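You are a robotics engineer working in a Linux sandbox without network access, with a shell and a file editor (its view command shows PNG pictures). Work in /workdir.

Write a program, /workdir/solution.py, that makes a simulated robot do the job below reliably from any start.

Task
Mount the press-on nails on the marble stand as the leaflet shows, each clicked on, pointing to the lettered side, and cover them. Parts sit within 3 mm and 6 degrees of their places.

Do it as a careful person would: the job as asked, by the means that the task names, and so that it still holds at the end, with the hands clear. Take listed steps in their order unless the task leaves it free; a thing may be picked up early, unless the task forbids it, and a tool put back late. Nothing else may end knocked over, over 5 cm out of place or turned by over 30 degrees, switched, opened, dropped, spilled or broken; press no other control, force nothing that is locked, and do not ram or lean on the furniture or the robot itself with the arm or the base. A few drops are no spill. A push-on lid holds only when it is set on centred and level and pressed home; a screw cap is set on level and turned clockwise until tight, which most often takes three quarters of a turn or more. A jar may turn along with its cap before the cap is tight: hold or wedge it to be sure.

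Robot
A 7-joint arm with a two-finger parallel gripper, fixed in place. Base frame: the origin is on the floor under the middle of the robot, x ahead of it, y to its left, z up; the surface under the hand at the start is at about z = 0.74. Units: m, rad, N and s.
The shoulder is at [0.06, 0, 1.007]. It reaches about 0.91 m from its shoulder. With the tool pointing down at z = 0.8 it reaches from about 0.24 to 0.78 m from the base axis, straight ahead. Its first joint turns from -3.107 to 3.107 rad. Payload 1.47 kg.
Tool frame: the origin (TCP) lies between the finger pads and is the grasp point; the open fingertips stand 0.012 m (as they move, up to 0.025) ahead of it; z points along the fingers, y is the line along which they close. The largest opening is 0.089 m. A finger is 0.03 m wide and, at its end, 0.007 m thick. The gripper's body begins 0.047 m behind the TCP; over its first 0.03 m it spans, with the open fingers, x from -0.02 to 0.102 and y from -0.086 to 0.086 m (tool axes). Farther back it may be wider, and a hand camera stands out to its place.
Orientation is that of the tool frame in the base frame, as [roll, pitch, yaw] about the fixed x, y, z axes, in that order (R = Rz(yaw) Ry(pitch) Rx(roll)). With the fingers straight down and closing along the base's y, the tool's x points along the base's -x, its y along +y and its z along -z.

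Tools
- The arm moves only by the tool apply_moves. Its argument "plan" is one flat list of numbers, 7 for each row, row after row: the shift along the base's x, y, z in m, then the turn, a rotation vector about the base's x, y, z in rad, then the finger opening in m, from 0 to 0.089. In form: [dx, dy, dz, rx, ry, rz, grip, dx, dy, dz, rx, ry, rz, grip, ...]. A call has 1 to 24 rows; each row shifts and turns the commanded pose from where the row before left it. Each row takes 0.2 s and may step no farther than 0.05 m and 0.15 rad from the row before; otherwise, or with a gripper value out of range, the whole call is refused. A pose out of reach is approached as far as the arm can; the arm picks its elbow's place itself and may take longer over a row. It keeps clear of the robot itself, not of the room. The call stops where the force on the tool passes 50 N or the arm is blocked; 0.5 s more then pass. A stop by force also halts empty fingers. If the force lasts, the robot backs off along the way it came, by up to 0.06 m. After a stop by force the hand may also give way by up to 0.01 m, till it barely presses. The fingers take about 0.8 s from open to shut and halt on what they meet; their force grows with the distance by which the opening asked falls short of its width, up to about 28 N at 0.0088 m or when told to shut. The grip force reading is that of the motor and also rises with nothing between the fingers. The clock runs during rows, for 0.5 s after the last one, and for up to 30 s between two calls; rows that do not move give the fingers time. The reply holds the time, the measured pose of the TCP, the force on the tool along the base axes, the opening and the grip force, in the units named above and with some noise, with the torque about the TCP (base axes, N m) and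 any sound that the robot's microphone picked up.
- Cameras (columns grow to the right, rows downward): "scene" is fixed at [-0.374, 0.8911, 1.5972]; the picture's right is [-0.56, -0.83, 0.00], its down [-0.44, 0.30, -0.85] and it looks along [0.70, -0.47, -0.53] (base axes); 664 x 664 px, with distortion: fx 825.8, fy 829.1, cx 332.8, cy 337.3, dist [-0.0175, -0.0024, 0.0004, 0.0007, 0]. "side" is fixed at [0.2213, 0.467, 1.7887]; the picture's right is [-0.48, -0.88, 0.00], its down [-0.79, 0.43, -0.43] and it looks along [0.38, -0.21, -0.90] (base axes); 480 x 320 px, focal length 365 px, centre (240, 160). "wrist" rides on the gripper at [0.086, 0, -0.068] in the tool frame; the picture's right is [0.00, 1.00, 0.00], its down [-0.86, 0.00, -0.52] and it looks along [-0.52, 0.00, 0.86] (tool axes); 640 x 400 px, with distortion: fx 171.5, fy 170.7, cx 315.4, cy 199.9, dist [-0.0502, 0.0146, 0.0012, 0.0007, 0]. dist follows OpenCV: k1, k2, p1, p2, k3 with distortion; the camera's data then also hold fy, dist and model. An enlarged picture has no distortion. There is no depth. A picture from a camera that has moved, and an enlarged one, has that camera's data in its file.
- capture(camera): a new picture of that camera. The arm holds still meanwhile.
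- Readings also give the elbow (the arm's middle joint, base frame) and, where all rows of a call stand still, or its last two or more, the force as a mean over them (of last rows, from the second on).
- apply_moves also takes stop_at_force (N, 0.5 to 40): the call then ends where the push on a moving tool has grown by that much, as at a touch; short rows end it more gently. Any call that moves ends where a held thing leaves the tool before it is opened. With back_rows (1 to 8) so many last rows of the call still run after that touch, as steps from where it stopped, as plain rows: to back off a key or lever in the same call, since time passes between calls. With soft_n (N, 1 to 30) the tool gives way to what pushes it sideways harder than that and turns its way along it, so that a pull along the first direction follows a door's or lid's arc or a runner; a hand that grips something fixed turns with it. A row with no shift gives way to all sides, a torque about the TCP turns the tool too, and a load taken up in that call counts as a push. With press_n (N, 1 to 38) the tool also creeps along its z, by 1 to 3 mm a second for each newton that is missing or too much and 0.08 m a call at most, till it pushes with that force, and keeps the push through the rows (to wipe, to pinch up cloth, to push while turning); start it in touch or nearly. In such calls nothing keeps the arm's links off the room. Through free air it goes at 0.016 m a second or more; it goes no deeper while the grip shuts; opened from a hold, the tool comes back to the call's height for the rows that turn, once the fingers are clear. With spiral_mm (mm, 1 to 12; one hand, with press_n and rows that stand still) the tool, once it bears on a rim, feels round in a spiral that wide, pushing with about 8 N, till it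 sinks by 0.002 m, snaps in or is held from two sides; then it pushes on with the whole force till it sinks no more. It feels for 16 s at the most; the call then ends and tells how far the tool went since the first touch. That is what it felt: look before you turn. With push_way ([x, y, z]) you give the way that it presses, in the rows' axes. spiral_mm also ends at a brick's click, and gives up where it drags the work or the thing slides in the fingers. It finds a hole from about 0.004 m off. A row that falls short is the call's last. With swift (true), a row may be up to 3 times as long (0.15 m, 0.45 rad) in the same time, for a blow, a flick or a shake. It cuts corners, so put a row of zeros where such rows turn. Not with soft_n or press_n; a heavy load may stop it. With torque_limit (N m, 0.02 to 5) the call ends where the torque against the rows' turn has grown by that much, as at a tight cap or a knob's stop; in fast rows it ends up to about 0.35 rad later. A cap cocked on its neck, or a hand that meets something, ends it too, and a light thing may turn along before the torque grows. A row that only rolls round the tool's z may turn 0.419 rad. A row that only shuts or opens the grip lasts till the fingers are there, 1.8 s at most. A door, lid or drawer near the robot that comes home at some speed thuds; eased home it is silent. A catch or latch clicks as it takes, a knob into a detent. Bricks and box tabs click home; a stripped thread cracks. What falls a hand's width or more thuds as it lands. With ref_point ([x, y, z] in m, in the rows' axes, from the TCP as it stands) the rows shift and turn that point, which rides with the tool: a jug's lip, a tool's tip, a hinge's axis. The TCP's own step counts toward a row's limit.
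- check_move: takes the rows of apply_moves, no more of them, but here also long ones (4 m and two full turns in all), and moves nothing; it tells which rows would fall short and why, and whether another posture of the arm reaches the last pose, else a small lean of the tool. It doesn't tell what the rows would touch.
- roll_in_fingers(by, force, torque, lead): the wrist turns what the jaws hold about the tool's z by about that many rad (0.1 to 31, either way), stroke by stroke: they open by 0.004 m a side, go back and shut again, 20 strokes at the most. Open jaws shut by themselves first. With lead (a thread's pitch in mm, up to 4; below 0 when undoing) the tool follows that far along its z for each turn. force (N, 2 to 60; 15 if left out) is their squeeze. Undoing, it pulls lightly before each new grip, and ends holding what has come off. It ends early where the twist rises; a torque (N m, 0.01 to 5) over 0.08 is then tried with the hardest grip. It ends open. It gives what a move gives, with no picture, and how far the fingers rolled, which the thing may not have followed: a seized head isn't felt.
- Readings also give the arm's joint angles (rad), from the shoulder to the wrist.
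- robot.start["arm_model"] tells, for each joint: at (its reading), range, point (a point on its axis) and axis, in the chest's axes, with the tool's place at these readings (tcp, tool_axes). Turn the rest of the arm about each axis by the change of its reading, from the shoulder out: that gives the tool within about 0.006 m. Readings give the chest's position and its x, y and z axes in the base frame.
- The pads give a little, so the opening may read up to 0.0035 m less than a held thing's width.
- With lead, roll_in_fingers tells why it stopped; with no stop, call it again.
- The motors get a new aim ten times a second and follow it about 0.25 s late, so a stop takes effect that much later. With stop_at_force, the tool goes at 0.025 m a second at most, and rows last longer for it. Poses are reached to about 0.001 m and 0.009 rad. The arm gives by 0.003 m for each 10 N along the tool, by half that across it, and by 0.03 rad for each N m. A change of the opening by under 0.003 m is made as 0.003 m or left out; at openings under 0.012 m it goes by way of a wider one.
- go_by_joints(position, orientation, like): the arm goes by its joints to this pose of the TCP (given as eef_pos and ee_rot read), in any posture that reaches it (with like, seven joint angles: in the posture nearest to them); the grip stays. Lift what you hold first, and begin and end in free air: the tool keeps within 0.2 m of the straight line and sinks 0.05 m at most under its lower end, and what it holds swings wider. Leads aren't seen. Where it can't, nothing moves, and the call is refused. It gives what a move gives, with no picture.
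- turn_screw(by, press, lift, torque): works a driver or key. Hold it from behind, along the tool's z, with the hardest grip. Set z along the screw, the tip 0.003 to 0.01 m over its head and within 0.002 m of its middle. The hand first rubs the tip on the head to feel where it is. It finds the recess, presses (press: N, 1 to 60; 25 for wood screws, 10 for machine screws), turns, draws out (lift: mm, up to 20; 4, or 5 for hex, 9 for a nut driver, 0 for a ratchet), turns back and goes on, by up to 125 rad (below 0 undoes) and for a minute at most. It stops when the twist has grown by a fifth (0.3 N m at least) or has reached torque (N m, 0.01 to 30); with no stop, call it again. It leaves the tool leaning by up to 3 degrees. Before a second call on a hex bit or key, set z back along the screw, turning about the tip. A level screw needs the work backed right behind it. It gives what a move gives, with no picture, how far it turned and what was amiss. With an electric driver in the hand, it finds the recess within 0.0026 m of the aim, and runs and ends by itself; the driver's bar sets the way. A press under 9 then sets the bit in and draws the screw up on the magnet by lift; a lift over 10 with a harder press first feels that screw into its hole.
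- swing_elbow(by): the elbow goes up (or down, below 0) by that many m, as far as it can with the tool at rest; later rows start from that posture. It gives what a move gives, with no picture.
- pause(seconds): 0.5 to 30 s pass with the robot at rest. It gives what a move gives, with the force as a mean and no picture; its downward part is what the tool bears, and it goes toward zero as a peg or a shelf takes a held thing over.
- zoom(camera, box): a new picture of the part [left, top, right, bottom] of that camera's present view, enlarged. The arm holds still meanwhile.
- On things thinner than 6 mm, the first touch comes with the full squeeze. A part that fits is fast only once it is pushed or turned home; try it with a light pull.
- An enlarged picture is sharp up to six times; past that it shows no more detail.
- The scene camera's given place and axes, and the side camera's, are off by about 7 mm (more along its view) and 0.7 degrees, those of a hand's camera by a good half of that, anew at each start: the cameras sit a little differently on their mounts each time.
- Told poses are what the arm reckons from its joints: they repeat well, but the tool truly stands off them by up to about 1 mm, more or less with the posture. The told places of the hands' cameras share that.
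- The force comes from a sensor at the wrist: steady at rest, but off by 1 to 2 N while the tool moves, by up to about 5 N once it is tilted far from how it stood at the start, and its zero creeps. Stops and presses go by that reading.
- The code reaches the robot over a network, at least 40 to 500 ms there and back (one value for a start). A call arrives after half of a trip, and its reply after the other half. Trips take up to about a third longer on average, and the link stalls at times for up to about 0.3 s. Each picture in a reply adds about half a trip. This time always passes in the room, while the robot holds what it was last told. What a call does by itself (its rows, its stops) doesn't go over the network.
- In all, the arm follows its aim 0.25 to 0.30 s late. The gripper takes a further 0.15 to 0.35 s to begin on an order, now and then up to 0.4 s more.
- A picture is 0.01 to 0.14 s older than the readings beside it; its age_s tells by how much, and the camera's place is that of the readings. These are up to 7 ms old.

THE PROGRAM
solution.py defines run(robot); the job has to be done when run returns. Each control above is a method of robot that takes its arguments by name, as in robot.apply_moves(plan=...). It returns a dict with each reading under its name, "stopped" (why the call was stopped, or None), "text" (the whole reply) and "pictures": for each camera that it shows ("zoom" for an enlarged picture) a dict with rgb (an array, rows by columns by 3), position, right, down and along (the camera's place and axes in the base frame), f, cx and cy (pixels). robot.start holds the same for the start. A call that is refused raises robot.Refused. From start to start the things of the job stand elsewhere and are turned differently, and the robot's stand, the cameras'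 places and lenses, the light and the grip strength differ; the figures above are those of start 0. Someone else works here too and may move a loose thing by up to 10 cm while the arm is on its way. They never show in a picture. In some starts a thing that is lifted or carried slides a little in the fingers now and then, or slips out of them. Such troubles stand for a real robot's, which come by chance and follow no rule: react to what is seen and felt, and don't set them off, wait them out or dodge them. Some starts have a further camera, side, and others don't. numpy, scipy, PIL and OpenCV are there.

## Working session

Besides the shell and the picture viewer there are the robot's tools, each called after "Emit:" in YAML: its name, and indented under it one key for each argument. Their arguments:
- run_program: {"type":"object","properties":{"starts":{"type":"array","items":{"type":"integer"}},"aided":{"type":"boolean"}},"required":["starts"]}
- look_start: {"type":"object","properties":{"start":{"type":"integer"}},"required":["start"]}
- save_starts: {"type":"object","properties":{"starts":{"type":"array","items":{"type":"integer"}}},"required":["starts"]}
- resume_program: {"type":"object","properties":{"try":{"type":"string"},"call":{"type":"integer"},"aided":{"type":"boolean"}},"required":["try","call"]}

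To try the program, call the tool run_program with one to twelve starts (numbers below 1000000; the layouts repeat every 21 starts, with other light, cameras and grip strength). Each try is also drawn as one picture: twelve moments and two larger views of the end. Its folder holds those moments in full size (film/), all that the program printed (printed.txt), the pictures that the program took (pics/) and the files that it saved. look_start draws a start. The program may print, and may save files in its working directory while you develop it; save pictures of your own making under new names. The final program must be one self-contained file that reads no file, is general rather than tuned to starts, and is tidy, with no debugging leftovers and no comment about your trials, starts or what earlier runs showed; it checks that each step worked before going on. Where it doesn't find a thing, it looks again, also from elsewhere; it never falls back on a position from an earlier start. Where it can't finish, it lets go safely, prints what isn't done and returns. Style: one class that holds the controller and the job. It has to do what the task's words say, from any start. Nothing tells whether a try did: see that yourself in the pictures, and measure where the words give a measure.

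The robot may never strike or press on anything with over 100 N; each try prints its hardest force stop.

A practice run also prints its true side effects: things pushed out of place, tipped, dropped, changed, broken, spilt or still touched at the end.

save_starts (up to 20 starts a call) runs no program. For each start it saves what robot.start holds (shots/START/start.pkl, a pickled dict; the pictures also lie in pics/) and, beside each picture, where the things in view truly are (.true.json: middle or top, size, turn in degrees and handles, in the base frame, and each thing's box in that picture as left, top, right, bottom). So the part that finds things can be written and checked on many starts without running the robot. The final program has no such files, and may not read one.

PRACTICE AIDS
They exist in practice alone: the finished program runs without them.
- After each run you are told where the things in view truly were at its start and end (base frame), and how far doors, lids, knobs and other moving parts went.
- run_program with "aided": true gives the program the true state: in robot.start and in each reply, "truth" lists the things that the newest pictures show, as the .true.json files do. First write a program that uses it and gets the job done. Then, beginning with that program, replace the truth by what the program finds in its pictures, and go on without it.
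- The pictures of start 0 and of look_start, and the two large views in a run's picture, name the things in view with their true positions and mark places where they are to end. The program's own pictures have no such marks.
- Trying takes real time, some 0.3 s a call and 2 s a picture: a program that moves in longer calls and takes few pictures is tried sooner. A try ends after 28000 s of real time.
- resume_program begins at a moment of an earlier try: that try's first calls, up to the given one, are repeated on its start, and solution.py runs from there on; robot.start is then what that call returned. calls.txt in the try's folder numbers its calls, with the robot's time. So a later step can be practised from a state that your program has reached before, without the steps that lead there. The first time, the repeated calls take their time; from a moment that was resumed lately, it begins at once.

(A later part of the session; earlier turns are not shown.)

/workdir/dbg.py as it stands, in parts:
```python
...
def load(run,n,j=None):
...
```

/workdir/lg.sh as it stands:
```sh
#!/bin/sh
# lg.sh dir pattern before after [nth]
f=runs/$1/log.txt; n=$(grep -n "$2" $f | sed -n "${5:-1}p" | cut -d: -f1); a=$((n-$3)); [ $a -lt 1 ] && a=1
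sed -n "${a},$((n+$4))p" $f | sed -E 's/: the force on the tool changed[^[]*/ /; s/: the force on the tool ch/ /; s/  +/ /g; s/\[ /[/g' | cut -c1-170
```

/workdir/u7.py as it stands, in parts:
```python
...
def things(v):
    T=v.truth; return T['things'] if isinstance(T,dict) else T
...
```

```bash
cd /workdir && ./lg.sh 023_start24 "SETBACK the red nail does not go in" 95 0 | cut -c1-150
```

```text
1252.2 #873 confirm <purple [509. 117. 798.] rpy[-0.1 -0.3 170.1] s0.86 seat1>
1252.2 #874 recognise [v115] <purple [509.3 117.2 797.9] rpy[-0.1 -0.3 169.8] s0.83> d [0.27 0.01 -0. ] dyaw -0.3
1252.2 #874 refit v115 <purple [509.3 117.2 797.9] rpy[-0.1 -0.3 169.7] s0.86> d [0.32 0. 0. ] [-0. 0. -0.4]
1252.2 #874 mount <red [586.9 -222.1 747.9] rpy[0. 0. -73.5] s0.84>
1252.2 #874 plan <red [586.9 -222.1 747.9] rpy[0. 0. -73.5] s0.84>
1252.2 #874 -> grasp(w15.8 o27.8 tcp[586.9 -222.1 776. ] lean-0 putNone c0.0) cpu 0.0
1252.2 #874 pick <red [586.9 -222.1 747.9] rpy[0. 0. -73.5] s0.84> grasp(w15.8 o27.8 tcp[586.9 -222.1 776. ] lean-0 putNone c0.0)
1265.8 #883 recognise [v116] <red [589.1 -222.4 748. ] rpy[0. 0. -73.6] s0.92> d [2.18 -0.32 0. ] dyaw -0.1
1265.8 #883 refit v116 <red [589.1 -222.4 748. ] rpy[0. 0. -73.6] s0.98> d [2.18 -0.3 0. ] [0. 0. -0.1]
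1268.6 #885 reach 3s [589.1 -222.4 799.4] err [-0.39 0.08 0.4 ] [0.03 -0.09 0.09]
1271.4 #887 reach 3s [589.1 -222.4 781.1] err [0.31 -0.02 -0.27] [0.03 -0.09 0.09]
1274.3 #889 feel_down 4.7 False [0.1 0.2 -4.6] [0.2 -0.2 0. ]
1275.7 #890 hold [-0.01 -0.16 28.32] w15.7 <red [589.7 -222.2 748. ] rpy[0. 0. -73.6] s0.84>
1277.0 #891 insert -2
1287.3 #898 fit stand [v117] s0.73 d [-1.36 -0.55 2.9 ] [0. 0. 0.05]
1287.3 #899 refit v118 <red [530.5 248.1 834.9] rpy[-0.1 0.6 168.6] s0.62> d [-0.58 0.5 0. ] [-0.1 -0.5 -1.8]
1287.3 #899 hold [0.64 0.24 28.32] w15.7 <red [530.5 248.1 834.9] rpy[-0.1 0.6 168.6] s0.84>
1295.4 #905 reach 8s [531.7 244.5 841.2] err [-0.16 -0.75 0.73] [-0. 0.03 -0.39]
1295.4 #905 line_up -2
1295.4 #906 refit v119 <red [530.3 244.2 813.6] rpy[0. -0.1 169.6] s0.60> d [-0.22 -0.13 0. ] [0. 0. -0.5]
1295.4 #906 hold [0.84 0.08 28.32] w15.7 <red [530.3 244.2 813.6] rpy[0. -0.1 169.6] s0.84>
1295.4 #906 refit v119 <holder [530. 247.2 759.9] rpy[0. 0. -99.5] s0.80> d [-0.67 2.1 0. ] [0. 0. 0.]
1295.4 #906 -> <red [530. 247.2 797.9] rpy[0. 0. 170.5] s0.00> cpu 0.2
1302.6 #912 reach 7s [530.4 242.2 841.2] err [-0.21 0.35 0.03] [0. 0.08 -0.13]
1305.1 #913 ! None row 9: F changed by as much as was ask [530.7 242.6 835.1] [0.6 -0.2 0.6] w15.7
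1307.8 #915 ! None row 4: F changed by as much as was ask [531. 242.9 835.1] [0.5 -0.2 0.4] w15.7
1309.0 #916 feel_down 20.0 True [0.8 0.4 -6.1] [0.4 -0.2 0.2]
1309.0 #916 hold [0.83 0.07 29.25] w15.7 <red [529.8 243.3 805.9] rpy[0. -0.1 170.4] s0.84>
1312.2 #919 reach 2s [531.2 246.8 840.1] err [0.51 -0.49 0.4 ] [0. 0.08 -0.13]
1312.2 #919 line_up -2
1312.2 #920 refit v120 <red [531.9 246.7 811.2] rpy[-0. 1. 170.4] s0.64> d [1.38 -0.03 -0.02] [-0.1 -1. 0.1]
1312.2 #920 hold [-0.54 0.22 29.25] w15.7 <red [531.9 246.7 811.2] rpy[-0. 1. 170.4] s0.84>
1312.2 #920 refit v120 <holder [530.4 247.4 759.9] rpy[0. 0. -99.5] s0.81> d [0.39 0.17 0. ] [0. 0. 0.]
1312.2 #920 -> <red [530.4 247.4 797.9] rpy[0. 0. 170.5] s0.00> cpu 0.1
1314.9 #922 reach 3s [530.7 246.9 837.6] err [-0.23 0.27 0.08] [-0.03 -0.28 0.45]
1317.3 #923 ! None row 8: F changed by as much as was ask [531.2 247.3 834.5] [0.3 0.1 0.5] w15.7
1320.4 #925 ! None row 6: F changed by as much as was ask [530.7 247.3 834.6] [0.3 0. 0.8] w15.7
1321.7 #926 feel_down 20.0 True [0.4 0.1 -3.1] [0.5 0.2 0.5]
1321.7 #926 hold [-0.53 0.22 28.74] w15.7 <red [530.8 247.8 805.9] rpy[-0.1 0.5 171. ] s0.84>
1324.9 #929 reach 2s [530.7 246.9 839.6] err [0.17 0.37 -0.9 ] [-0.07 0.36 -0.35]
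1324.9 #929 line_up -2
1324.9 #930 refit v121 <red [529.4 247.9 810. ] rpy[0.2 -1.1 170. ] s0.59> d [-1.02 0.17 0.04] [0.1 0.8 -0.2]
1324.9 #930 hold [0.51 0.26 28.74] w15.7 <red [529.4 247.9 810. ] rpy[0.2 -1.1 170. ] s0.84>
1324.9 #930 refit v121 <holder [530.3 247.7 759.9] rpy[0. 0. -99.5] s0.70> d [-0.17 0.39 0. ] [0. 0. 0.]
1324.9 #930 -> <red [530.3 247.7 797.9] rpy[0. 0. 170.5] s0.00> cpu 0.2
1331.9 #936 reach 7s [531.2 247.2 837.1] err [0.5 0.69 0.32] [-0.06 0.39 -0.01]
1334.4 #937 ! None row 8: F changed by as much as was ask [532.1 248.2 834.2] [0.2 0. 0. ] w15.7
1337.7 #939 ! None row 7: F changed by as much as was ask [532.2 248. 834.3] [0.3 -0.1 -0.3] w15.7
1338.9 #940 feel_down 20.0 True [-0.4 -0.7 -3. ] [0.5 0.2 0.6]
1338.9 #940 hold [0.51 0.26 28.56] w15.7 <red [530.3 247.8 805.9] rpy[-0.1 -0.2 170.5] s0.84>
1342.2 #943 reach 2s [531.2 247.2 839.4] err [0.1 0.09 -0.3 ] [0.09 0.2 0.04]
1342.2 #943 line_up -2
1342.2 #944 refit v122 <red [529.8 247.6 810.6] rpy[-0. -0.6 170.6] s0.60> d [-0.47 -0.31 0.01] [0. 0.4 0.1]
1342.2 #944 hold [0.94 -0.11 28.56] w15.7 <red [529.8 247.6 810.6] rpy[-0. -0.6 170.6] s0.84>
1342.2 #944 refit v122 <holder [530.1 247.4 759.9] rpy[0. 0. -99.5] s0.73> d [-0.15 -0.33 0. ] [0. 0. 0.]
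1342.2 #944 -> <red [530.1 247.4 797.9] rpy[0. 0. 170.5] s0.00> cpu 0.2
1347.1 #948 reach 5s [532.3 247. 836.9] err [-0.03 0.15 -0.31] [0.05 -0.12 0.1 ]
1349.5 #949 ! None row 8: F changed by as much as was ask [532.6 248. 834. ] [0.3 0. 0. ] w15.7
1352.7 #951 ! None row 6: F changed by as much as was ask [532.4 247.4 834.2] [0.2 0.1 0.2] w15.7
1353.9 #952 feel_down 20.0 True [0.1 0.4 -2.1] [0.4 0.1 0.1]
1353.9 #952 hold [0.94 -0.11 28.65] w15.7 <red [531.2 247.8 805.9] rpy[-0.1 0.1 170.6] s0.84>
1357.0 #955 reach 2s [531.3 247.2 839.5] err [-0.04 -0.51 -0.2 ] [0.05 -0.12 0.1 ]
1357.0 #955 line_up -2
1357.0 #956 refit v123 <red [531.1 247. 810.7] rpy[-0.1 0.7 170.6] s0.60> d [1.03 0.11 -0.01] [-0.1 -0.6 0. ]
1357.0 #956 hold [-0.07 0.12 28.65] w15.7 <red [531.1 247. 810.7] rpy[-0.1 0.7 170.6] s0.84>
1357.0 #956 refit v123 <holder [530.8 247.4 759.9] rpy[0. 0. -99.5] s0.77> d [0.71 -0.02 0. ] [0. 0. 0.]
1357.0 #956 -> <red [530.8 247.4 797.9] rpy[0. 0. 170.5] s0.00> cpu 0.1
1364.1 #962 reach 7s [530.3 247.2 837. ] err [-0.72 -0.21 0.8 ] [0.07 -0. -0.34]
1366.7 #963 ! None row 9: F changed by as much as was ask [530.6 247.8 834.5] [0.3 0. 0.5] w15.7
1369.9 #965 ! None row 6: F changed by as much as was ask [530.6 247.8 834.3] [0.1 0.2 0.9] w15.7
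1371.1 #966 feel_down 20.0 True [0.5 -0.2 -3.2] [0.2 0.1 0.7]
1371.1 #966 hold [-0.07 0.12 28.75] w15.7 <red [529.5 247. 805.9] rpy[0.2 -0.1 170.2] s0.84>
1374.3 #969 reach 2s [531.3 247. 839.6] err [-0.1 -0.05 0.5 ] [0.14 -0.36 0.12]
1374.3 #969 line_up -2
1374.3 #970 refit v124 <red [530.2 247.4 811.4] rpy[-0.2 0.2 170.8] s0.60> d [-0.64 0.03 0.01] [0. 0.1 0.2]
1374.3 #970 hold [0.57 0.07 28.75] w15.7 <red [530.2 247.4 811.4] rpy[-0.2 0.2 170.8] s0.84>
1374.3 #970 refit v124 <holder [530.4 247.5 759.9] rpy[0. 0. -99.5] s0.75> d [-0.37 0.12 0. ] [0. 0. 0.]
1374.3 #970 -> <red [530.4 247.5 797.9] rpy[0. 0. 170.5] s0.00> cpu 0.2
1381.4 #976 reach 7s [531.3 246.2 837.1] err [-0.34 -0.56 -0.09] [-0.18 0.28 -0.23]
1383.8 #977 ! None row 9: F changed by as much as was ask [531.8 246.3 834.5] [0.3 0.2 0.3] w15.7
1387.2 #979 ! None row 6: F changed by as much as was ask [531.9 246.2 834.6] [0.4 0.1 0.6] w15.7
1388.4 #980 feel_down 20.0 True [0.3 0.1 -2.2] [0.5 0.3 0.7]
1388.4 #980 hold [0.56 0.07 28.95] w15.7 <red [530.3 246.1 805.9] rpy[-0.1 0.1 170.3] s0.84>
1391.7 #983 reach 2s [531.5 247.1 839.8] err [-0.21 0.16 0.7 ] [-0.06 -0.09 0.28]
1391.7 #983 line_up -2
1391.7 #984 refit v125 <red [531.1 247.4 811.5] rpy[0. 0.6 171. ] s0.63> d [0.81 -0.22 -0.01] [-0.1 -0.5 0.2]
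1391.7 #984 hold [-0.26 -0.05 28.95] w15.7 <red [531.1 247.4 811.5] rpy[0. 0.6 171. ] s0.84>
1391.7 #984 refit v125 <holder [530.9 247.3 759.9] rpy[0. 0. -99.5] s0.72> d [0.44 -0.23 0. ] [0. 0. 0.]
1391.7 #984 -> <red [530.9 247.3 797.9] rpy[0. 0. 170.5] s0.00> cpu 0.1
1398.8 #990 reach 7s [531.5 248.1 837.3] err [-0.03 -0.99 0.29] [-0.02 0.14 -0.01]
1401.3 #991 ! None row 9: F changed by as much as was ask [531.6 247.6 834.4] [0.1 0.1 0.5] w15.7
1404.6 #993 ! None row 6: F changed by as much as was ask [531.9 247.9 834.1] [0.1 0. 0. ] w15.7
1405.8 #994 feel_down 20.0 True [-0.2 0.2 -3.2] [0.3 0. 0.6]
1405.8 #994 hold [-0.26 -0.04 28.54] w15.7 <red [531. 247.6 805.9] rpy[-0.3 0.3 170.5] s0.84>
1408.9 #997 reach 2s [531.4 247.1 839.4] err [0.24 0.5 -0.1 ] [-0.09 0.09 -0.01]
1408.9 #997 SETBACK the red nail does not go in
```

```bash
cd /workdir && cat dbg.py u7.py; python3 - <<'E'
from dbg import *
import u7
for n in (118,119,120,121,122):
    j,v=load('023_start24',n)
    d=pickle.load(open('runs/023_start24/v%03d.pkl'%n,'rb'))
    for t in d['truth'] or []:
        if 'red' in t.get('name','') or ('holder' in t.get('name','') and 'board' not in t['name']): print(n,{k:t[k] for k in t if k not in('box','size')})
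    print(v.tcp, j.held.place)
E
```

```text
import numpy as np, cv2, pickle, glob, os, sys, subprocess
from data import mont, Rb
subprocess.run('cd /workdir; cat src/a_head.py > _m.py; echo >> _m.py; cat src/b_motion.py src/c_camera.py src/d_vision.py src/e_survey.py src/f_grasp.py src/g_find.py src/h_job.py >> _m.py',shell=True)
from _m import *
np.set_printoptions(suppress=True,linewidth=170,precision=2)
def load(run,n,j=None):
    d='runs/'+run
    if j is None:
        r=Rb(); r.start=pickle.load(open(d+'/start.pkl','rb')); j=NailDisplay(r)
    v=pickle.load(open(d+'/v%03d.pkl'%n,'rb')); v['shot']['rgb']=cv2.imdecode(v['shot']['rgb'],1)
    st=v['state']; mk=lambda x: x and Thing(**{k:w for k,w in x.items() if k in Thing.__dataclass_fields__})
    for k,x in st.items(): setattr(j,k,[mk(y) for y in x] if k in('parts','boards') else mk(x) if k in('stand','cover','leaflet','held') else x)
    if j.held: j.held=min([t for t in j.things() if t.kind==j.held.kind],key=lambda t:np.linalg.norm(t.place-j.held.place))
    j.tcp,j.axes,j.width=v['tcp'],v['axes'],v['opening']; j.grip=j.width
    if 'joints' in v: j.joints=v['joints']
    w=j.view(v['shot'],v['tcp'],v['axes'],v['opening']); w.truth=v['truth']; w.n=n
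    return j,w
def draw(j,w,things=(),text=''):
    im=np.clip(w.rgb*(1 if j.balance is None else j.balance),0,255).astype(np.uint8).copy()
    for t in things:
        if t is None: continue
        for u in j.outline(w,t)[1][::2]: cv2.circle(im,tuple(np.round(u).astype(int).tolist()),1,(255,0,255),-1)
    cv2.putText(im,'v%d %s'%(w.n,text),(4,20),0,.7,(255,255,0),2)
    return cv2.resize(im,(640,400))
def sheet_of(items,cols=3,w=500,over=True):
    ims=[]
    for run,n in items:
        j,v=load(run,n); ims.append(draw(j,v,j.things() if over else [],run[4:]))
    mont(ims,'m.png',cols,w)
if __name__=='__main__':
    items=[];over=True
    for a in sys.argv[1:]:
        if a=='raw': over=False
        elif '_' in a: run=a
        else: items.append((run,int(a)))
    sheet_of(items,over=over)
from dbg import *
import sys,re
from scipy.optimize import least_squares
def things(v):
    T=v.truth; return T['things'] if isinstance(T,dict) else T
def corr(j,v,t,reach=4):
    P,px,n=j.outline(v,t); off,seen=j.edges(v,px,n,reach,.08); k=seen&(abs(off)<2.5)
    return (P[k]-t.place)@t.axes,px[k]+off[k,None]*n[k],n[k]
def gather(run):
    j=None; L=open('runs/'+run+'/log.txt').read()
    n0=int(re.findall(r'fit stand \[v(\d+) [^\n]*mount',L)[-1]); V=[]
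    for n in range(n0-1,n0+8): j,v=load(run,n,j); V.append(v)
    s=pose('stand',j.stand.place,j.stand.axes); j.fit(s,V[1:],(4,4,0,0,0,2),(20,14,10,7,5,4,4),calibrate=True); m0=j.mount_error.copy(); D=[]
    for v in V[1:]:
        c=pose('stand',s.place,s.axes); j.fit(c,[v],(3,3,3,1,1,2),(8,5,4)); D.append((v,)+corr(j,v,c))
    t=pose('fingertips',V[0].tcp,V[0].tool); j.fit(t,[V[0]],(2,2,0,0,0,0),(24,16,10,6,4),V[0].tool); F=(V[0],)+corr(j,V[0],t)
    H=[]; table=j.table
    for a,b,rest in re.findall(r'recognise \[v(\d+) v(\d+)\] <holder ([^\n]*)',L):
        x=[float(q) for q in re.findall(r'-?\d+\.\d*',rest)]
        if abs(x[3])+abs(x[4])>8 or x[6]<.7: continue
        for n in (a,b):
            j,v=load(run,int(n),j); h=pose('holder',np.array(x[:3])*MM,np.eye(3))
            T=min([q for q in things(v) if q['name']=='nail tip holder'],key=lambda q:np.linalg.norm(q['centre']-middle(h)),default=None)
            if T is None or np.linalg.norm(T['centre']-middle(h))>.01: continue
            if j.fit(h,[v],(2,2,2,0,0,0),(8,5,4))>.6: H.append((v,)+corr(j,v,h)+(np.array(T['centre'])-(0,0,.023),))
    return dict(m0=m0,s=s,D=D,F=F,H=H,table=table,true=[x for x in things(V[1]) if 'marble' in x['name']][0])
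if __name__=='__main__':
    out={}
    for run in ['016_start%d'%s for s in range(6)]+['017_start%d'%s for s in range(6,18)]:
        g=gather(run)
        for d in g['D']+g['H']+[g['F']]: d[0].rgb=d[0].soft=d[0].classes=d[0].truth=None
        g['s']=(g['s'].place,g['s'].axes); out[run]=g
    pickle.dump(out,open('cal.pkl','wb')); print(g['true'],len(g['H']))
118 {'name': 'nail tip holder', 'centre': [0.531, 0.247, 0.783], 'yaw': -65.0, 'tilt': 0, 'foot_top_z': [0.76, 0.806]}
118 {'name': 'nail tip holder', 'centre': [0.503, 0.073, 0.783], 'yaw': -177.0, 'tilt': 0, 'foot_top_z': [0.76, 0.806]}
118 {'name': 'nail tip holder', 'centre': [0.524, 0.204, 0.783], 'yaw': 47.0, 'tilt': 0, 'foot_top_z': [0.76, 0.806]}
118 {'name': 'nail tip holder', 'centre': [0.517, 0.161, 0.783], 'yaw': -161.0, 'tilt': 0, 'foot_top_z': [0.76, 0.806]}
118 {'name': 'nail tip holder', 'centre': [0.51, 0.117, 0.783], 'yaw': 151.0, 'tilt': 0, 'foot_top_z': [0.76, 0.806]}
118 {'name': 'red press-on nail', 'centre': [0.528, 0.248, 0.844], 'yaw': -100.0, 'tilt': 12, 'foot_top_z': [0.834, 0.854]}
[0.53 0.25 0.86] [0.53 0.25 0.83]
119 {'name': 'nail tip holder', 'centre': [0.531, 0.247, 0.783], 'yaw': -65.0, 'tilt': 0, 'foot_top_z': [0.76, 0.806]}
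119 {'name': 'nail tip holder', 'centre': [0.503, 0.073, 0.783], 'yaw': -177.0, 'tilt': 0, 'foot_top_z': [0.76, 0.806]}
119 {'name': 'nail tip holder', 'centre': [0.524, 0.204, 0.783], 'yaw': 47.0, 'tilt': 0, 'foot_top_z': [0.76, 0.806]}
119 {'name': 'nail tip holder', 'centre': [0.517, 0.161, 0.783], 'yaw': -161.0, 'tilt': 0, 'foot_top_z': [0.76, 0.806]}
119 {'name': 'nail tip holder', 'centre': [0.51, 0.117, 0.783], 'yaw': 151.0, 'tilt': 0, 'foot_top_z': [0.76, 0.806]}
119 {'name': 'red press-on nail', 'centre': [0.529, 0.244, 0.822], 'yaw': -98.0, 'tilt': 12, 'foot_top_z': [0.812, 0.832]}
[0.53 0.24 0.84] [0.53 0.24 0.81]
120 {'name': 'nail tip holder', 'centre': [0.531, 0.247, 0.783], 'yaw': -65.0, 'tilt': 0, 'foot_top_z': [0.76, 0.806]}
120 {'name': 'nail tip holder', 'centre': [0.503, 0.073, 0.783], 'yaw': -177.0, 'tilt': 0, 'foot_top_z': [0.76, 0.806]}
120 {'name': 'nail tip holder', 'centre': [0.524, 0.204, 0.783], 'yaw': 47.0, 'tilt': 0, 'foot_top_z': [0.76, 0.806]}
120 {'name': 'nail tip holder', 'centre': [0.517, 0.161, 0.783], 'yaw': -161.0, 'tilt': 0, 'foot_top_z': [0.76, 0.806]}
120 {'name': 'nail tip holder', 'centre': [0.51, 0.117, 0.783], 'yaw': 151.0, 'tilt': 0, 'foot_top_z': [0.76, 0.806]}
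120 {'name': 'red press-on nail', 'centre': [0.529, 0.246, 0.821], 'yaw': -98.0, 'tilt': 11, 'foot_top_z': [0.811, 0.831]}
[0.53 0.25 0.84] [0.53 0.25 0.81]
121 {'name': 'nail tip holder', 'centre': [0.532, 0.247, 0.783], 'yaw': -65.0, 'tilt': 0, 'foot_top_z': [0.76, 0.806]}
121 {'name': 'nail tip holder', 'centre': [0.503, 0.073, 0.783], 'yaw': -177.0, 'tilt': 0, 'foot_top_z': [0.76, 0.806]}
121 {'name': 'nail tip holder', 'centre': [0.524, 0.204, 0.783], 'yaw': 47.0, 'tilt': 0, 'foot_top_z': [0.76, 0.806]}
121 {'name': 'nail tip holder', 'centre': [0.517, 0.161, 0.783], 'yaw': -161.0, 'tilt': 0, 'foot_top_z': [0.76, 0.806]}
121 {'name': 'nail tip holder', 'centre': [0.51, 0.117, 0.783], 'yaw': 151.0, 'tilt': 0, 'foot_top_z': [0.76, 0.806]}
121 {'name': 'red press-on nail', 'centre': [0.527, 0.247, 0.819], 'yaw': -98.0, 'tilt': 11, 'foot_top_z': [0.809, 0.829]}
[0.53 0.25 0.84] [0.53 0.25 0.81]
122 {'name': 'nail tip holder', 'centre': [0.532, 0.247, 0.783], 'yaw': -65.0, 'tilt': 0, 'foot_top_z': [0.76, 0.806]}
122 {'name': 'nail tip holder', 'centre': [0.503, 0.073, 0.783], 'yaw': -177.0, 'tilt': 0, 'foot_top_z': [0.76, 0.806]}
122 {'name': 'nail tip holder', 'centre': [0.524, 0.204, 0.783], 'yaw': 47.0, 'tilt': 0, 'foot_top_z': [0.76, 0.806]}
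122 {'name': 'nail tip holder', 'centre': [0.517, 0.161, 0.783], 'yaw': -161.0, 'tilt': 0, 'foot_top_z': [0.76, 0.806]}
122 {'name': 'nail tip holder', 'centre': [0.51, 0.117, 0.783], 'yaw': 151.0, 'tilt': 0, 'foot_top_z': [0.76, 0.806]}
122 {'name': 'red press-on nail', 'centre': [0.528, 0.247, 0.82], 'yaw': -97.0, 'tilt': 10, 'foot_top_z': [0.81, 0.829]}
[0.53 0.25 0.84] [0.53 0.25 0.81]
```

```bash
cd /workdir && python3 dbg.py 023_start24 116 118 120 122
```

```text
(no output)
```

View /workdir/m.png

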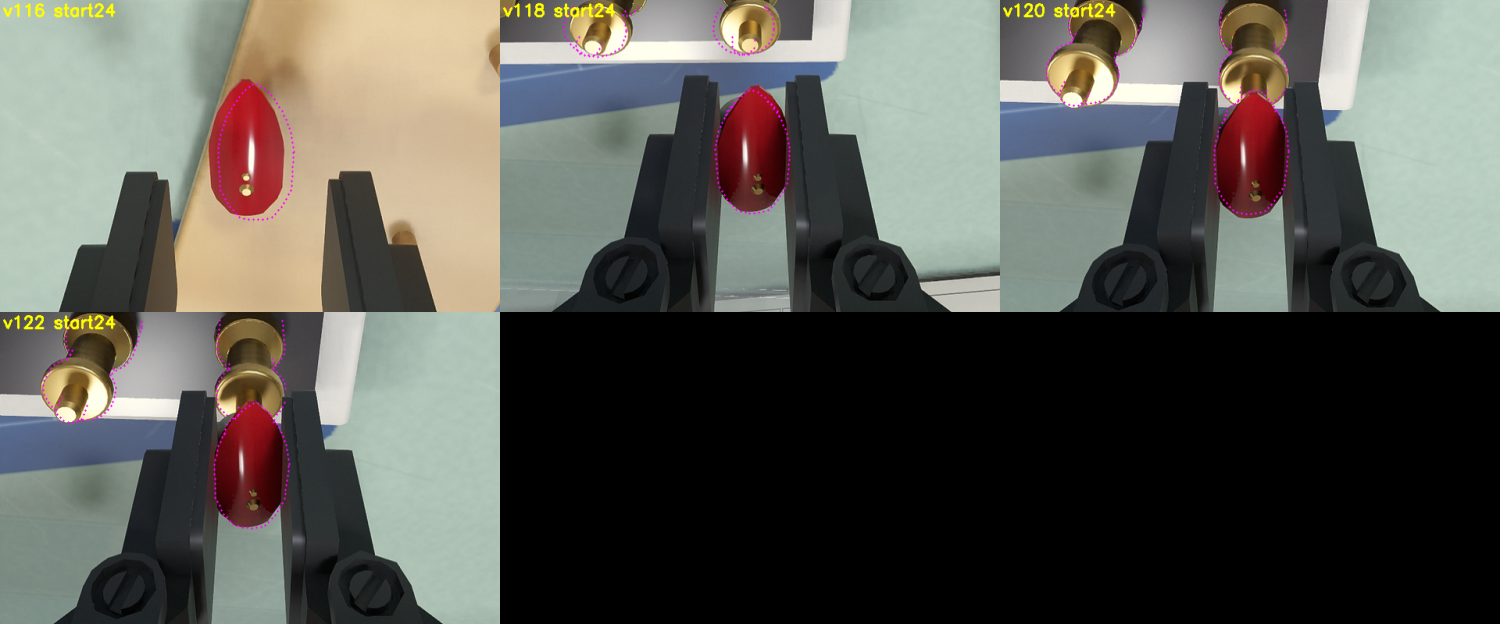

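```bash
cd /workdir && ./lg.sh 023_start28 "pick <cover" 0 150 | grep -v "reach\|! None\|line_up" | cut -c1-150 | head -90; ./lg.sh 023_start29 "no clear route" 14 30 | cut -c1-150
```

```text
1935.9 #1377 pick <cover [646.5 176. 740.6] rpy[0. 0. -92.9] s0.85> grasp(w16.0 o28.0 tcp[646.5 176. 834.7] lean-0 putNone c1.2)
1952.9 #1387 recognise [v163] <cover [646.8 175.9 740.6] rpy[0. 0. -92.5] s0.79> d [0.37 -0.07 0. ] dyaw 0.5
1952.9 #1387 refit v163 <cover [646.8 175.9 740.6] rpy[0. 0. -92.4] s0.79> d [0.37 -0.07 0. ] [0. 0. 0.6]
1952.9 #1388 face_cover v164 <cover [646.6 176. 740.6] rpy[0. 0. -93.1] s0.79> w1.59 d [-0.2 0.01 0. ] [0. 0. -0.6]
1962.3 #1394 feel_down 5.0 False [0.3 -0.1 -4.9] [0.2 0.2 -0.7]
1963.9 #1395 hold [0.65 0.53 94.2 ] w16.0 <cover [646.6 176. 740.6] rpy[0.2 -0.3 -93.3] s0.85>
1965.4 #1396 insert 0
1969.4 #1400 fit stand [v165] s0.83 d [0.47 -0.15 -0.19] [0. 0. 0.01]
1969.4 #1401 refit v166 <cover [538.1 142.7 835.2] rpy[0.4 0.1 -95.9] s0.46> d [0.73 -0.14 0. ] [-0. -0.2 -0. ]
1969.4 #1402 face_cover v167 <cover [537.6 142.7 835.2] rpy[0.2 0.1 -95.8] s0.46> w1.00 d [-0.2 0.02 -0. ] [-0. -0. 0.1]
1969.4 #1402 hold [0.4 0.46 94.2 ] w16.0 <cover [537.6 142.7 835.2] rpy[0.2 0.1 -95.8] s0.85>
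1975.4 #1405 refit v168 <cover [534.2 142.4 773.6] rpy[1.1 -0. -96.2] s0.51> d [-3.56 0.69 -0.01] [-0.1 -1. 0. ]
1975.4 #1406 face_cover v169 <cover [533.8 142.5 773.6] rpy[0.1 -0. -94.8] s0.51> w0.63 d [0.9 -0.06 0. ] [-0. 0. 1.4]
1975.4 #1406 hold [4.4 0.8 94.21] w16.0 <cover [533.8 142.5 773.6] rpy[0.1 -0. -94.8] s0.85>
1975.4 #1407 fit stand [v170] s0.78 d [-0.16 -0.41 -0.04] [0. 0. -0.06]
1975.4 #1407 -> <cover [537.5 141.7 760.1] rpy[0. 0. -96.1] s0.00> cpu 0.2
1989.5 #1417 feel_down 19.0 True [0. 0. -0.3] [0.3 0.5 -1. ]
1989.5 #1417 hold [4.4 0.8 93.48] w16.0 <cover [535.3 142.4 767.1] rpy[-0.4 0.2 -95.8] s0.85>
1992.7 #1421 refit v171 <cover [536.7 141.9 772.4] rpy[1.1 -0.1 -96.2] s0.44> d [-0.5 0.11 -0. ] [-0.1 -0.9 0. ]
1992.7 #1422 face_cover v172 <cover [538.4 141.8 772.4] rpy[0.1 -0.1 -95.3] s0.44> w0.63 d [2.89 -0.27 0.01] [-0. 0. 0.9]
1992.7 #1422 hold [3.26 0.97 93.49] w16.0 <cover [538.4 141.8 772.4] rpy[0.1 -0.1 -95.3] s0.85>
1992.7 #1423 fit stand [v173] s0.74 d [-0.49 0.23 -0.1 ] [0. 0. 0.]
1992.7 #1423 -> <cover [536.9 142. 760.1] rpy[0. 0. -96.1] s0.00> cpu 0.2
2007.1 #1433 feel_down 19.0 True [0.1 0. 0. ] [0.2 0. -0.7]
2007.1 #1433 hold [3.26 0.96 92.24] w16.0 <cover [534.8 142.2 767.1] rpy[-0.1 -0.1 -95.9] s0.85>
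2010.4 #1437 refit v174 <cover [535.4 141.7 771.9] rpy[0.9 -0.1 -95.9] s0.45> d [-1.09 0.17 0.01] [-0.2 -1.1 0. ]
2010.4 #1438 face_cover v175 <cover [533.1 142. 771.9] rpy[-0.3 -0. -95.4] s0.45> w0.46 d [-0.8 0.08 0. ] [0. -0. 0.5]
2010.4 #1438 hold [6.68 0.94 92.26] w16.0 <cover [533.1 142. 771.9] rpy[-0.3 -0. -95.4] s0.85>
2010.4 #1439 fit stand [v176] s0.79 d [0.72 0.03 -0.05] [0. 0. 0.08]
2010.4 #1439 -> <cover [537.6 142. 760.1] rpy[0. 0. -96.] s0.00> cpu 0.2
2020.1 #1445 feel_down 19.0 True [0. 0.3 -0.4] [0.2 0. -0.4]
2020.1 #1445 hold [6.69 0.95 94.5 ] w16.0 <cover [539.2 141.8 767.1] rpy[0.3 -0.2 -96.3] s0.85>
2023.4 #1449 refit v177 <cover [543.3 140.7 771.9] rpy[2.4 -0.2 -96.3] s0.58> d [4.52 -1.32 0.02] [-0.3 -2.1 0. ]
2023.4 #1450 face_cover v178 <cover [540.9 141.1 771.8] rpy[0.2 -0.1 -95.4] s0.58> w0.57 d [0.4 -0.04 0. ] [-0. 0. 0.9]
2023.4 #1450 hold [4.42 0.39 94.56] w16.0 <cover [540.9 141.1 771.8] rpy[0.2 -0.1 -95.4] s0.85>
2023.4 #1451 fit stand [v179] s0.80 d [-0.28 0.12 -0.15] [0. 0. -0.03]
2023.4 #1451 -> <cover [537.3 142.2 760.1] rpy[0. 0. -96.] s0.00> cpu 0.2
2036.0 #1459 feel_down 19.0 True [0.3 -0.1 -3.5] [0.4 0.1 -1.3]
2036.0 #1459 hold [4.43 0.39 93.56] w16.0 <cover [536.2 141.9 767.1] rpy[-0.3 -0.1 -95.9] s0.85>
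2039.2 #1463 refit v180 <cover [536.5 142.1 772. ] rpy[0.8 -0.1 -95.9] s0.48> d [-0.41 0.22 -0. ] [-0.1 -0.6 0. ]
2039.2 #1464 face_cover v181 <cover [537.5 142.1 772. ] rpy[0.3 -0.1 -95.6] s0.48> w0.57 d [1.69 -0.16 0.01] [-0. 0. 0.3]
2039.2 #1464 hold [3.91 0.66 93.57] w16.0 <cover [537.5 142.1 772. ] rpy[0.3 -0.1 -95.6] s0.85>
2039.2 #1465 fit stand [v182] s0.80 d [0.25 -0.27 -0.26] [0. 0. 0.04]
2039.2 #1465 -> <cover [537.4 141.9 760.1] rpy[0. 0. -96.] s0.00> cpu 0.2
2054.3 #1475 feel_down 19.0 True [0.4 0.9 -2.1] [0.5 3.5 -1.9]
2054.3 #1475 hold [3.91 0.66 93.52] w16.0 <cover [538. 141.5 767.1] rpy[0.3 0. -96.3] s0.85>
2057.6 #1479 refit v183 <cover [536.2 141.5 772.1] rpy[-0.5 0.1 -96. ] s0.51> d [-1.72 0.54 0. ] [0.1 0.4 0. ]
2057.6 #1480 face_cover v184 <cover [539.3 141.1 772.1] rpy[-0.1 0. -95.8] s0.51> w0.62 d [2.69 -0.27 -0.01] [0. -0. 0.2]
2057.6 #1480 hold [2.54 1.1 93.52] w16.0 <cover [539.3 141.1 772.1] rpy[-0.1 0. -95.8] s0.85>
2057.6 #1481 fit stand [v185] s0.81 d [0.34 -0.01 -0.08] [0. 0. -0.01]
2057.6 #1481 -> <cover [537.7 141.9 760.1] rpy[0. 0. -96.] s0.00> cpu 0.2
2072.4 #1491 feel_down 19.0 True [0.8 0. -3.3] [0.2 0. -0.4]
2072.4 #1491 hold [2.54 1.1 93.14] w16.0 <cover [538.2 142.9 767.1] rpy[0. 0. -95.9] s0.85>
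2075.6 #1494 SETBACK the cover does not go in
2075.6 #1494 SETBACK the cover does not go in
2075.6 #1494 let_go
2077.0 #1495 set_aside 0 0.025
2099.0 #1507 feel_down 50.0 True [0. -0.1 -22.4] [0.2 -0.1 -1.4]
2099.0 #1507 release 0.01
2103.0 #1510 search
2108.7 #1515 inspect [cover] [373.7 295.8 790.1]
2115.3 #1521 recognise [v187 v188] <cover [359. 298.1 740.3] rpy[1.7 2.4 6.9] s0.83> d [-1.37 -0.22 -0.02] 
2115.3 #1521 note <cover [359. 298.1 740.3] rpy[1.7 2.4 6.9] s0.83> [v187 v188]
2115.3 #1521 fit cover [v187 v188] s0.72 d [0.14 -0.08 0. ] [0. 0. -0.35]
2115.3 #1522 face_cover v189 <cover [362.8 296.2 740.1] rpy[0. 0. -83.7] s0.83> w1.13 d [0.2 0.02 0. ] [-0. -0. -90.3]
2115.3 #1522 -> True cpu 0.2
2115.3 #1522 mount <cover [362.8 296.2 740.1] rpy[0. 0. -83.7] s0.83>
2115.3 #1522 plan <cover [362.8 296.2 740.1] rpy[0. 0. -83.7] s0.83>
2115.3 #1522 -> grasp(w16.0 o28.0 tcp[362.8 296.2 834.2] lean-0 putNone c1.4) cpu 0.0
2115.3 #1522 review
2123.1 #1528 fit stand [v190] s0.83 d [0.08 0.24 -0.27] [0. 0. -0.03]
2123.1 #1528 confirm <white [537.9 141.9 798.1] rpy[-0.4 0.1 176.1] s0.91 seat0>
2123.1 #1529 recognise [v191] <white [537.8 142. 798.1] rpy[-0.4 0.1 176.2] s0.80> d [0.14 -0.17 0. ] dyaw 0.1
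2123.1 #1529 refit v191 <white [537.8 142. 798.1] rpy[-0.4 0.1 176.2] s0.80> d [0.13 -0.16 0. ] [0. 0. 0.1]
2123.1 #1529 confirm <red [547.6 230.8 798.1] rpy[0. -0.2 174.6] s0.83 seat-2>
2123.1 #1530 recognise [v192] <red [547.6 230.8 798.1] rpy[0. -0.2 174.7] s0.73> d [0.73 1.11 0. ] dyaw 0.0
2123.1 #1530 refit v192 <red [547.6 230.8 798.1] rpy[0. -0.2 174.7] s0.72> d [0.73 1.12 0. ] [-0. 0. 0.1]
2123.1 #1530 confirm <pink [542.1 186. 798.1] rpy[-0.2 0.2 173.8] s0.90 seat-1>
2123.1 #1531 recognise [v193] <pink [542.1 186. 798.1] rpy[-0.2 0.2 173.7] s0.92> d [-0.18 0.11 0. ] dyaw -0.0
2123.1 #1531 refit v193 <pink [542.1 186. 798.1] rpy[-0.2 0.2 173.7] s0.92> d [-0.19 0.11 0. ] [-0. 0. -0.]
2123.1 #1531 confirm <blue [529. 54.2 798.1] rpy[-0.1 -0.1 175.4] s0.81 seat2>
2123.1 #1532 recognise [v194] <blue [529.1 54.3 798.1] rpy[-0.1 -0.1 175.4] s0.83> d [0.67 -0.39 -0. ] dyaw -0.0
2123.1 #1532 refit v194 <blue [529.1 54.3 798.1] rpy[-0.1 -0.1 175.4] s0.83> d [0.67 -0.38 0. ] [-0. 0. -0.]
2123.1 #1532 confirm <purple [533.4 98.4 798.1] rpy[-0.1 -0.1 173.4] s0.82 seat1>
2123.1 #1533 recognise [v195] <purple [533.3 98.6 798.1] rpy[-0.1 -0.1 173.3] s0.90> d [0.26 0.21 0. ] dyaw -0.1
2123.1 #1533 refit v195 <purple [533.3 98.6 798.1] rpy[-0.1 -0.1 173.3] s0.90> d [0.25 0.2 0. ] [-0. -0. -0.1]
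2123.1 #1533 -> True cpu 0.7
2123.1 #1533 pick <cover [362.8 296.2 740.1] rpy[0. 0. -83.7] s0.83> grasp(w16.0 o28.0 tcp[362.8 296.2 834.2] lean-0 putNone c1.4)
2133.8 #1539 recognise [v196] <cover [362.5 296.2 740.2] rpy[0. 0. -83.4] s0.80> d [-0.34 -0.02 0. ] dyaw 0.3
2133.8 #1539 refit v196 <cover [362.3 296.2 740.2] rpy[0. 0. -83.3] s0.78> d [-0.45 -0.04 0. ] [0. 0. 0.4]
2059.5 #1430 confirm <blue [618.5 -42.7 797.6] rpy[-0. -0. -175.5] s0.76 seat2>
2059.5 #1431 recognise [v185] <blue [618.1 -42.6 797.6] rpy[-0. -0. -174.9] s0.85> d [0.47 -0.51 -0. ] dyaw 0.6
2059.5 #1431 refit v185 <blue [618.1 -42.6 797.6] rpy[-0. -0. -174.9] s0.86> d [0.48 -0.51 0. ] [-0. -0. 0.5]
2059.5 #1431 -> True cpu 0.7
2059.5 #1431 pick <cover [747.3 67.3 739.6] rpy[0. 0. 77.6] s0.65> grasp(w16.0 o28.0 tcp[747.3 67.3 833.7] lean-0 putNone c1.2)
2075.3 #1440 recognise [v186] <cover [750.3 64.7 739.8] rpy[0. 0. 77.2] s0.65> d [3.06 -2.57 0. ] dyaw -0.4
2075.3 #1440 refit v186 <cover [750.3 64.7 739.8] rpy[0. 0. 77.4] s0.65> d [3.05 -2.57 0. ] [0. 0. -0.2]
2075.3 #1441 face_cover v187 <cover [751.4 64.5 739.8] rpy[0. 0. 77.7] s0.65> w1.14 d [1.07 -0.23 0. ] [0. 0. 0.5]
2083.1 #1447 reach 8s [751.4 64.5 858.8] err [-0.21 -0.38 0.1 ] [-0.13 -0.15 -0.04]
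2085.9 #1449 reach 3s [751.4 64.5 838.9] err [0.09 -0.38 -0.56] [-0. 0.41 -0.1 ]
2088.9 #1451 feel_down 4.4 False [-0.5 0.4 -4.3] [0. 0.2 0.1]
2090.6 #1452 hold [1.11 -0.15 94.23] w16.1 <cover [751.4 64.6 739.8] rpy[0.4 0.1 77.6] s0.65>
2091.9 #1453 insert 0
2091.9 #1453 retreat
2098.3 #1456 SETBACK no clear route was found
2098.3 #1456 SETBACK no clear route was found
2098.3 #1456 let_go
2099.7 #1457 set_aside 0 0.025
2109.1 #1463 reach 6s [447. 301.6 868.8] err [0.2 -0.06 0.51] [-0.14 0.05 -0.09]
2118.4 #1465 ! None row 15: F changed by as much as was as [447.3 301.7 833.7] [-0.2 0.1 0.3] w16.1
2121.1 #1467 ! None row 3: F changed by as much as was ask [447.3 301.4 833.7] [-0.1 0. 0.2] w16.1
2122.3 #1468 feel_down 50.0 True [0.1 0. -35.7] [-0.6 0.2 0.2]
2122.3 #1468 release 0.01
2126.4 #1471 search
2131.8 #1476 inspect [cover] [438.4 293. 789.6]
2138.1 #1482 recognise [v189 v190] <cover [451. 301. 740.5] rpy[1.3 -2.2 -17.6] s0.73> d [1.82 0.4 2.01] 
2138.1 #1482 note <cover [451. 301. 740.5] rpy[1.3 -2.2 -17.6] s0.73> [v189 v190]
2138.1 #1482 fit cover [v189 v190] s0.60 d [0.06 0.04 0. ] [0. 0. -0.41]
2138.1 #1483 face_cover v191 <cover [447.8 300.3 739.6] rpy[0. 0. -60.3] s0.73> w1.09 d [0. 0. 0.] [0. 0. -42.3]
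2138.1 #1483 -> True cpu 0.2
2138.1 #1483 mount <cover [447.8 300.3 739.6] rpy[0. 0. -60.3] s0.73>
2138.1 #1483 plan <cover [447.8 300.3 739.6] rpy[0. 0. -60.3] s0.73>
2138.1 #1483 -> grasp(w16.0 o28.0 tcp[447.8 300.3 833.7] lean-0 putNone c1.8) cpu 0.0
2138.1 #1483 review
2150.0 #1491 fit stand [v192] s0.84 d [0.14 1.16 -0.32] [0. 0. 0.01]
2150.0 #1491 confirm <purple [614.3 3.7 797.6] rpy[0.1 0. -175.8] s0.80 seat1>
2150.0 #1492 recognise [v193] <purple [614.3 3.6 797.6] rpy[0.1 0. -175.6] s0.82> d [0.38 0.73 0. ] dyaw 0.2
2150.0 #1492 refit v193 <purple [614.3 3.7 797.6] rpy[0.1 0. -175.5] s0.85> d [0.4 0.74 0. ] [0. 0. 0.3]
2150.0 #1492 confirm <white [609.7 47. 797.6] rpy[-0.4 0.1 -177. ] s0.86 seat0>
2150.0 #1493 recognise [v194] <white [609.4 46.8 797.6] rpy[-0.4 0.1 -176.9] s0.71> d [-0.74 0.03 0. ] dyaw 0.1
2150.0 #1493 refit v194 <white [609.4 46.8 797.6] rpy[-0.4 0.1 -176.8] s0.78> d [-0.7 0.01 0. ] [-0. -0. 0.2]
2150.0 #1493 confirm <red [603.1 136. 797.6] rpy[0.2 -0.3 -174.5] s0.85 seat-2>
2150.0 #1494 recognise [v195] <red [603.1 135.9 797.6] rpy[0.2 -0.3 -174.4] s0.70> d [0.41 1.47 0. ] dyaw 0.1
2150.0 #1494 refit v195 <red [603.1 135.9 797.6] rpy[0.2 -0.3 -174.4] s0.72> d [0.4 1.47 0. ] [-0. 0. 0.1]
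2150.0 #1494 confirm <pink [606.9 91.6 797.6] rpy[0.1 0.5 -175.1] s0.86 seat-1>
```

```bash
cd /workdir && python3 - <<'E'
from dbg import *
import u7
for n in (166,168,171,174,177,180,183):
    j,v=load('023_start28',n)
    for t in u7.things(v):
        if 'cover' in t['name']: print(n,t, (v.tcp*1e3).round(1))
E
python3 dbg.py 023_start28 166 167 168 169 171 172
```

```text
166 {'name': 'clear dust cover', 'centre': [0.539, 0.142, 0.877], 'size': [0.228, 0.056, 0.084], 'yaw': -96.0, 'tilt': 0, 'foot_top_z': [0.834, 0.919]} [537.7 142.1 929.4]
168 {'name': 'clear dust cover', 'centre': [0.539, 0.141, 0.81], 'size': [0.228, 0.056, 0.084], 'yaw': -96.0, 'tilt': 0, 'foot_top_z': [0.768, 0.852]} [537.9 141.3 867.8]
171 {'name': 'clear dust cover', 'centre': [0.541, 0.141, 0.808], 'size': [0.228, 0.056, 0.084], 'yaw': -96.0, 'tilt': 2, 'foot_top_z': [0.765, 0.852]} [541.3 140.6 865.9]
174 {'name': 'clear dust cover', 'centre': [0.54, 0.14, 0.807], 'size': [0.228, 0.056, 0.084], 'yaw': -96.0, 'tilt': 1, 'foot_top_z': [0.763, 0.85]} [540.  140.1 864.1]
177 {'name': 'clear dust cover', 'centre': [0.543, 0.14, 0.809], 'size': [0.228, 0.056, 0.084], 'yaw': -96.0, 'tilt': 6, 'foot_top_z': [0.765, 0.854]} [544.9 140.2 866.4]
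180 {'name': 'clear dust cover', 'centre': [0.541, 0.141, 0.809], 'size': [0.228, 0.056, 0.084], 'yaw': -96.0, 'tilt': 2, 'foot_top_z': [0.765, 0.852]} [540.8 141.  865.6]
183 {'name': 'clear dust cover', 'centre': [0.541, 0.14, 0.809], 'size': [0.228, 0.056, 0.084], 'yaw': -96.0, 'tilt': 3, 'foot_top_z': [0.764, 0.853]} [541.8 139.5 865.6]
```

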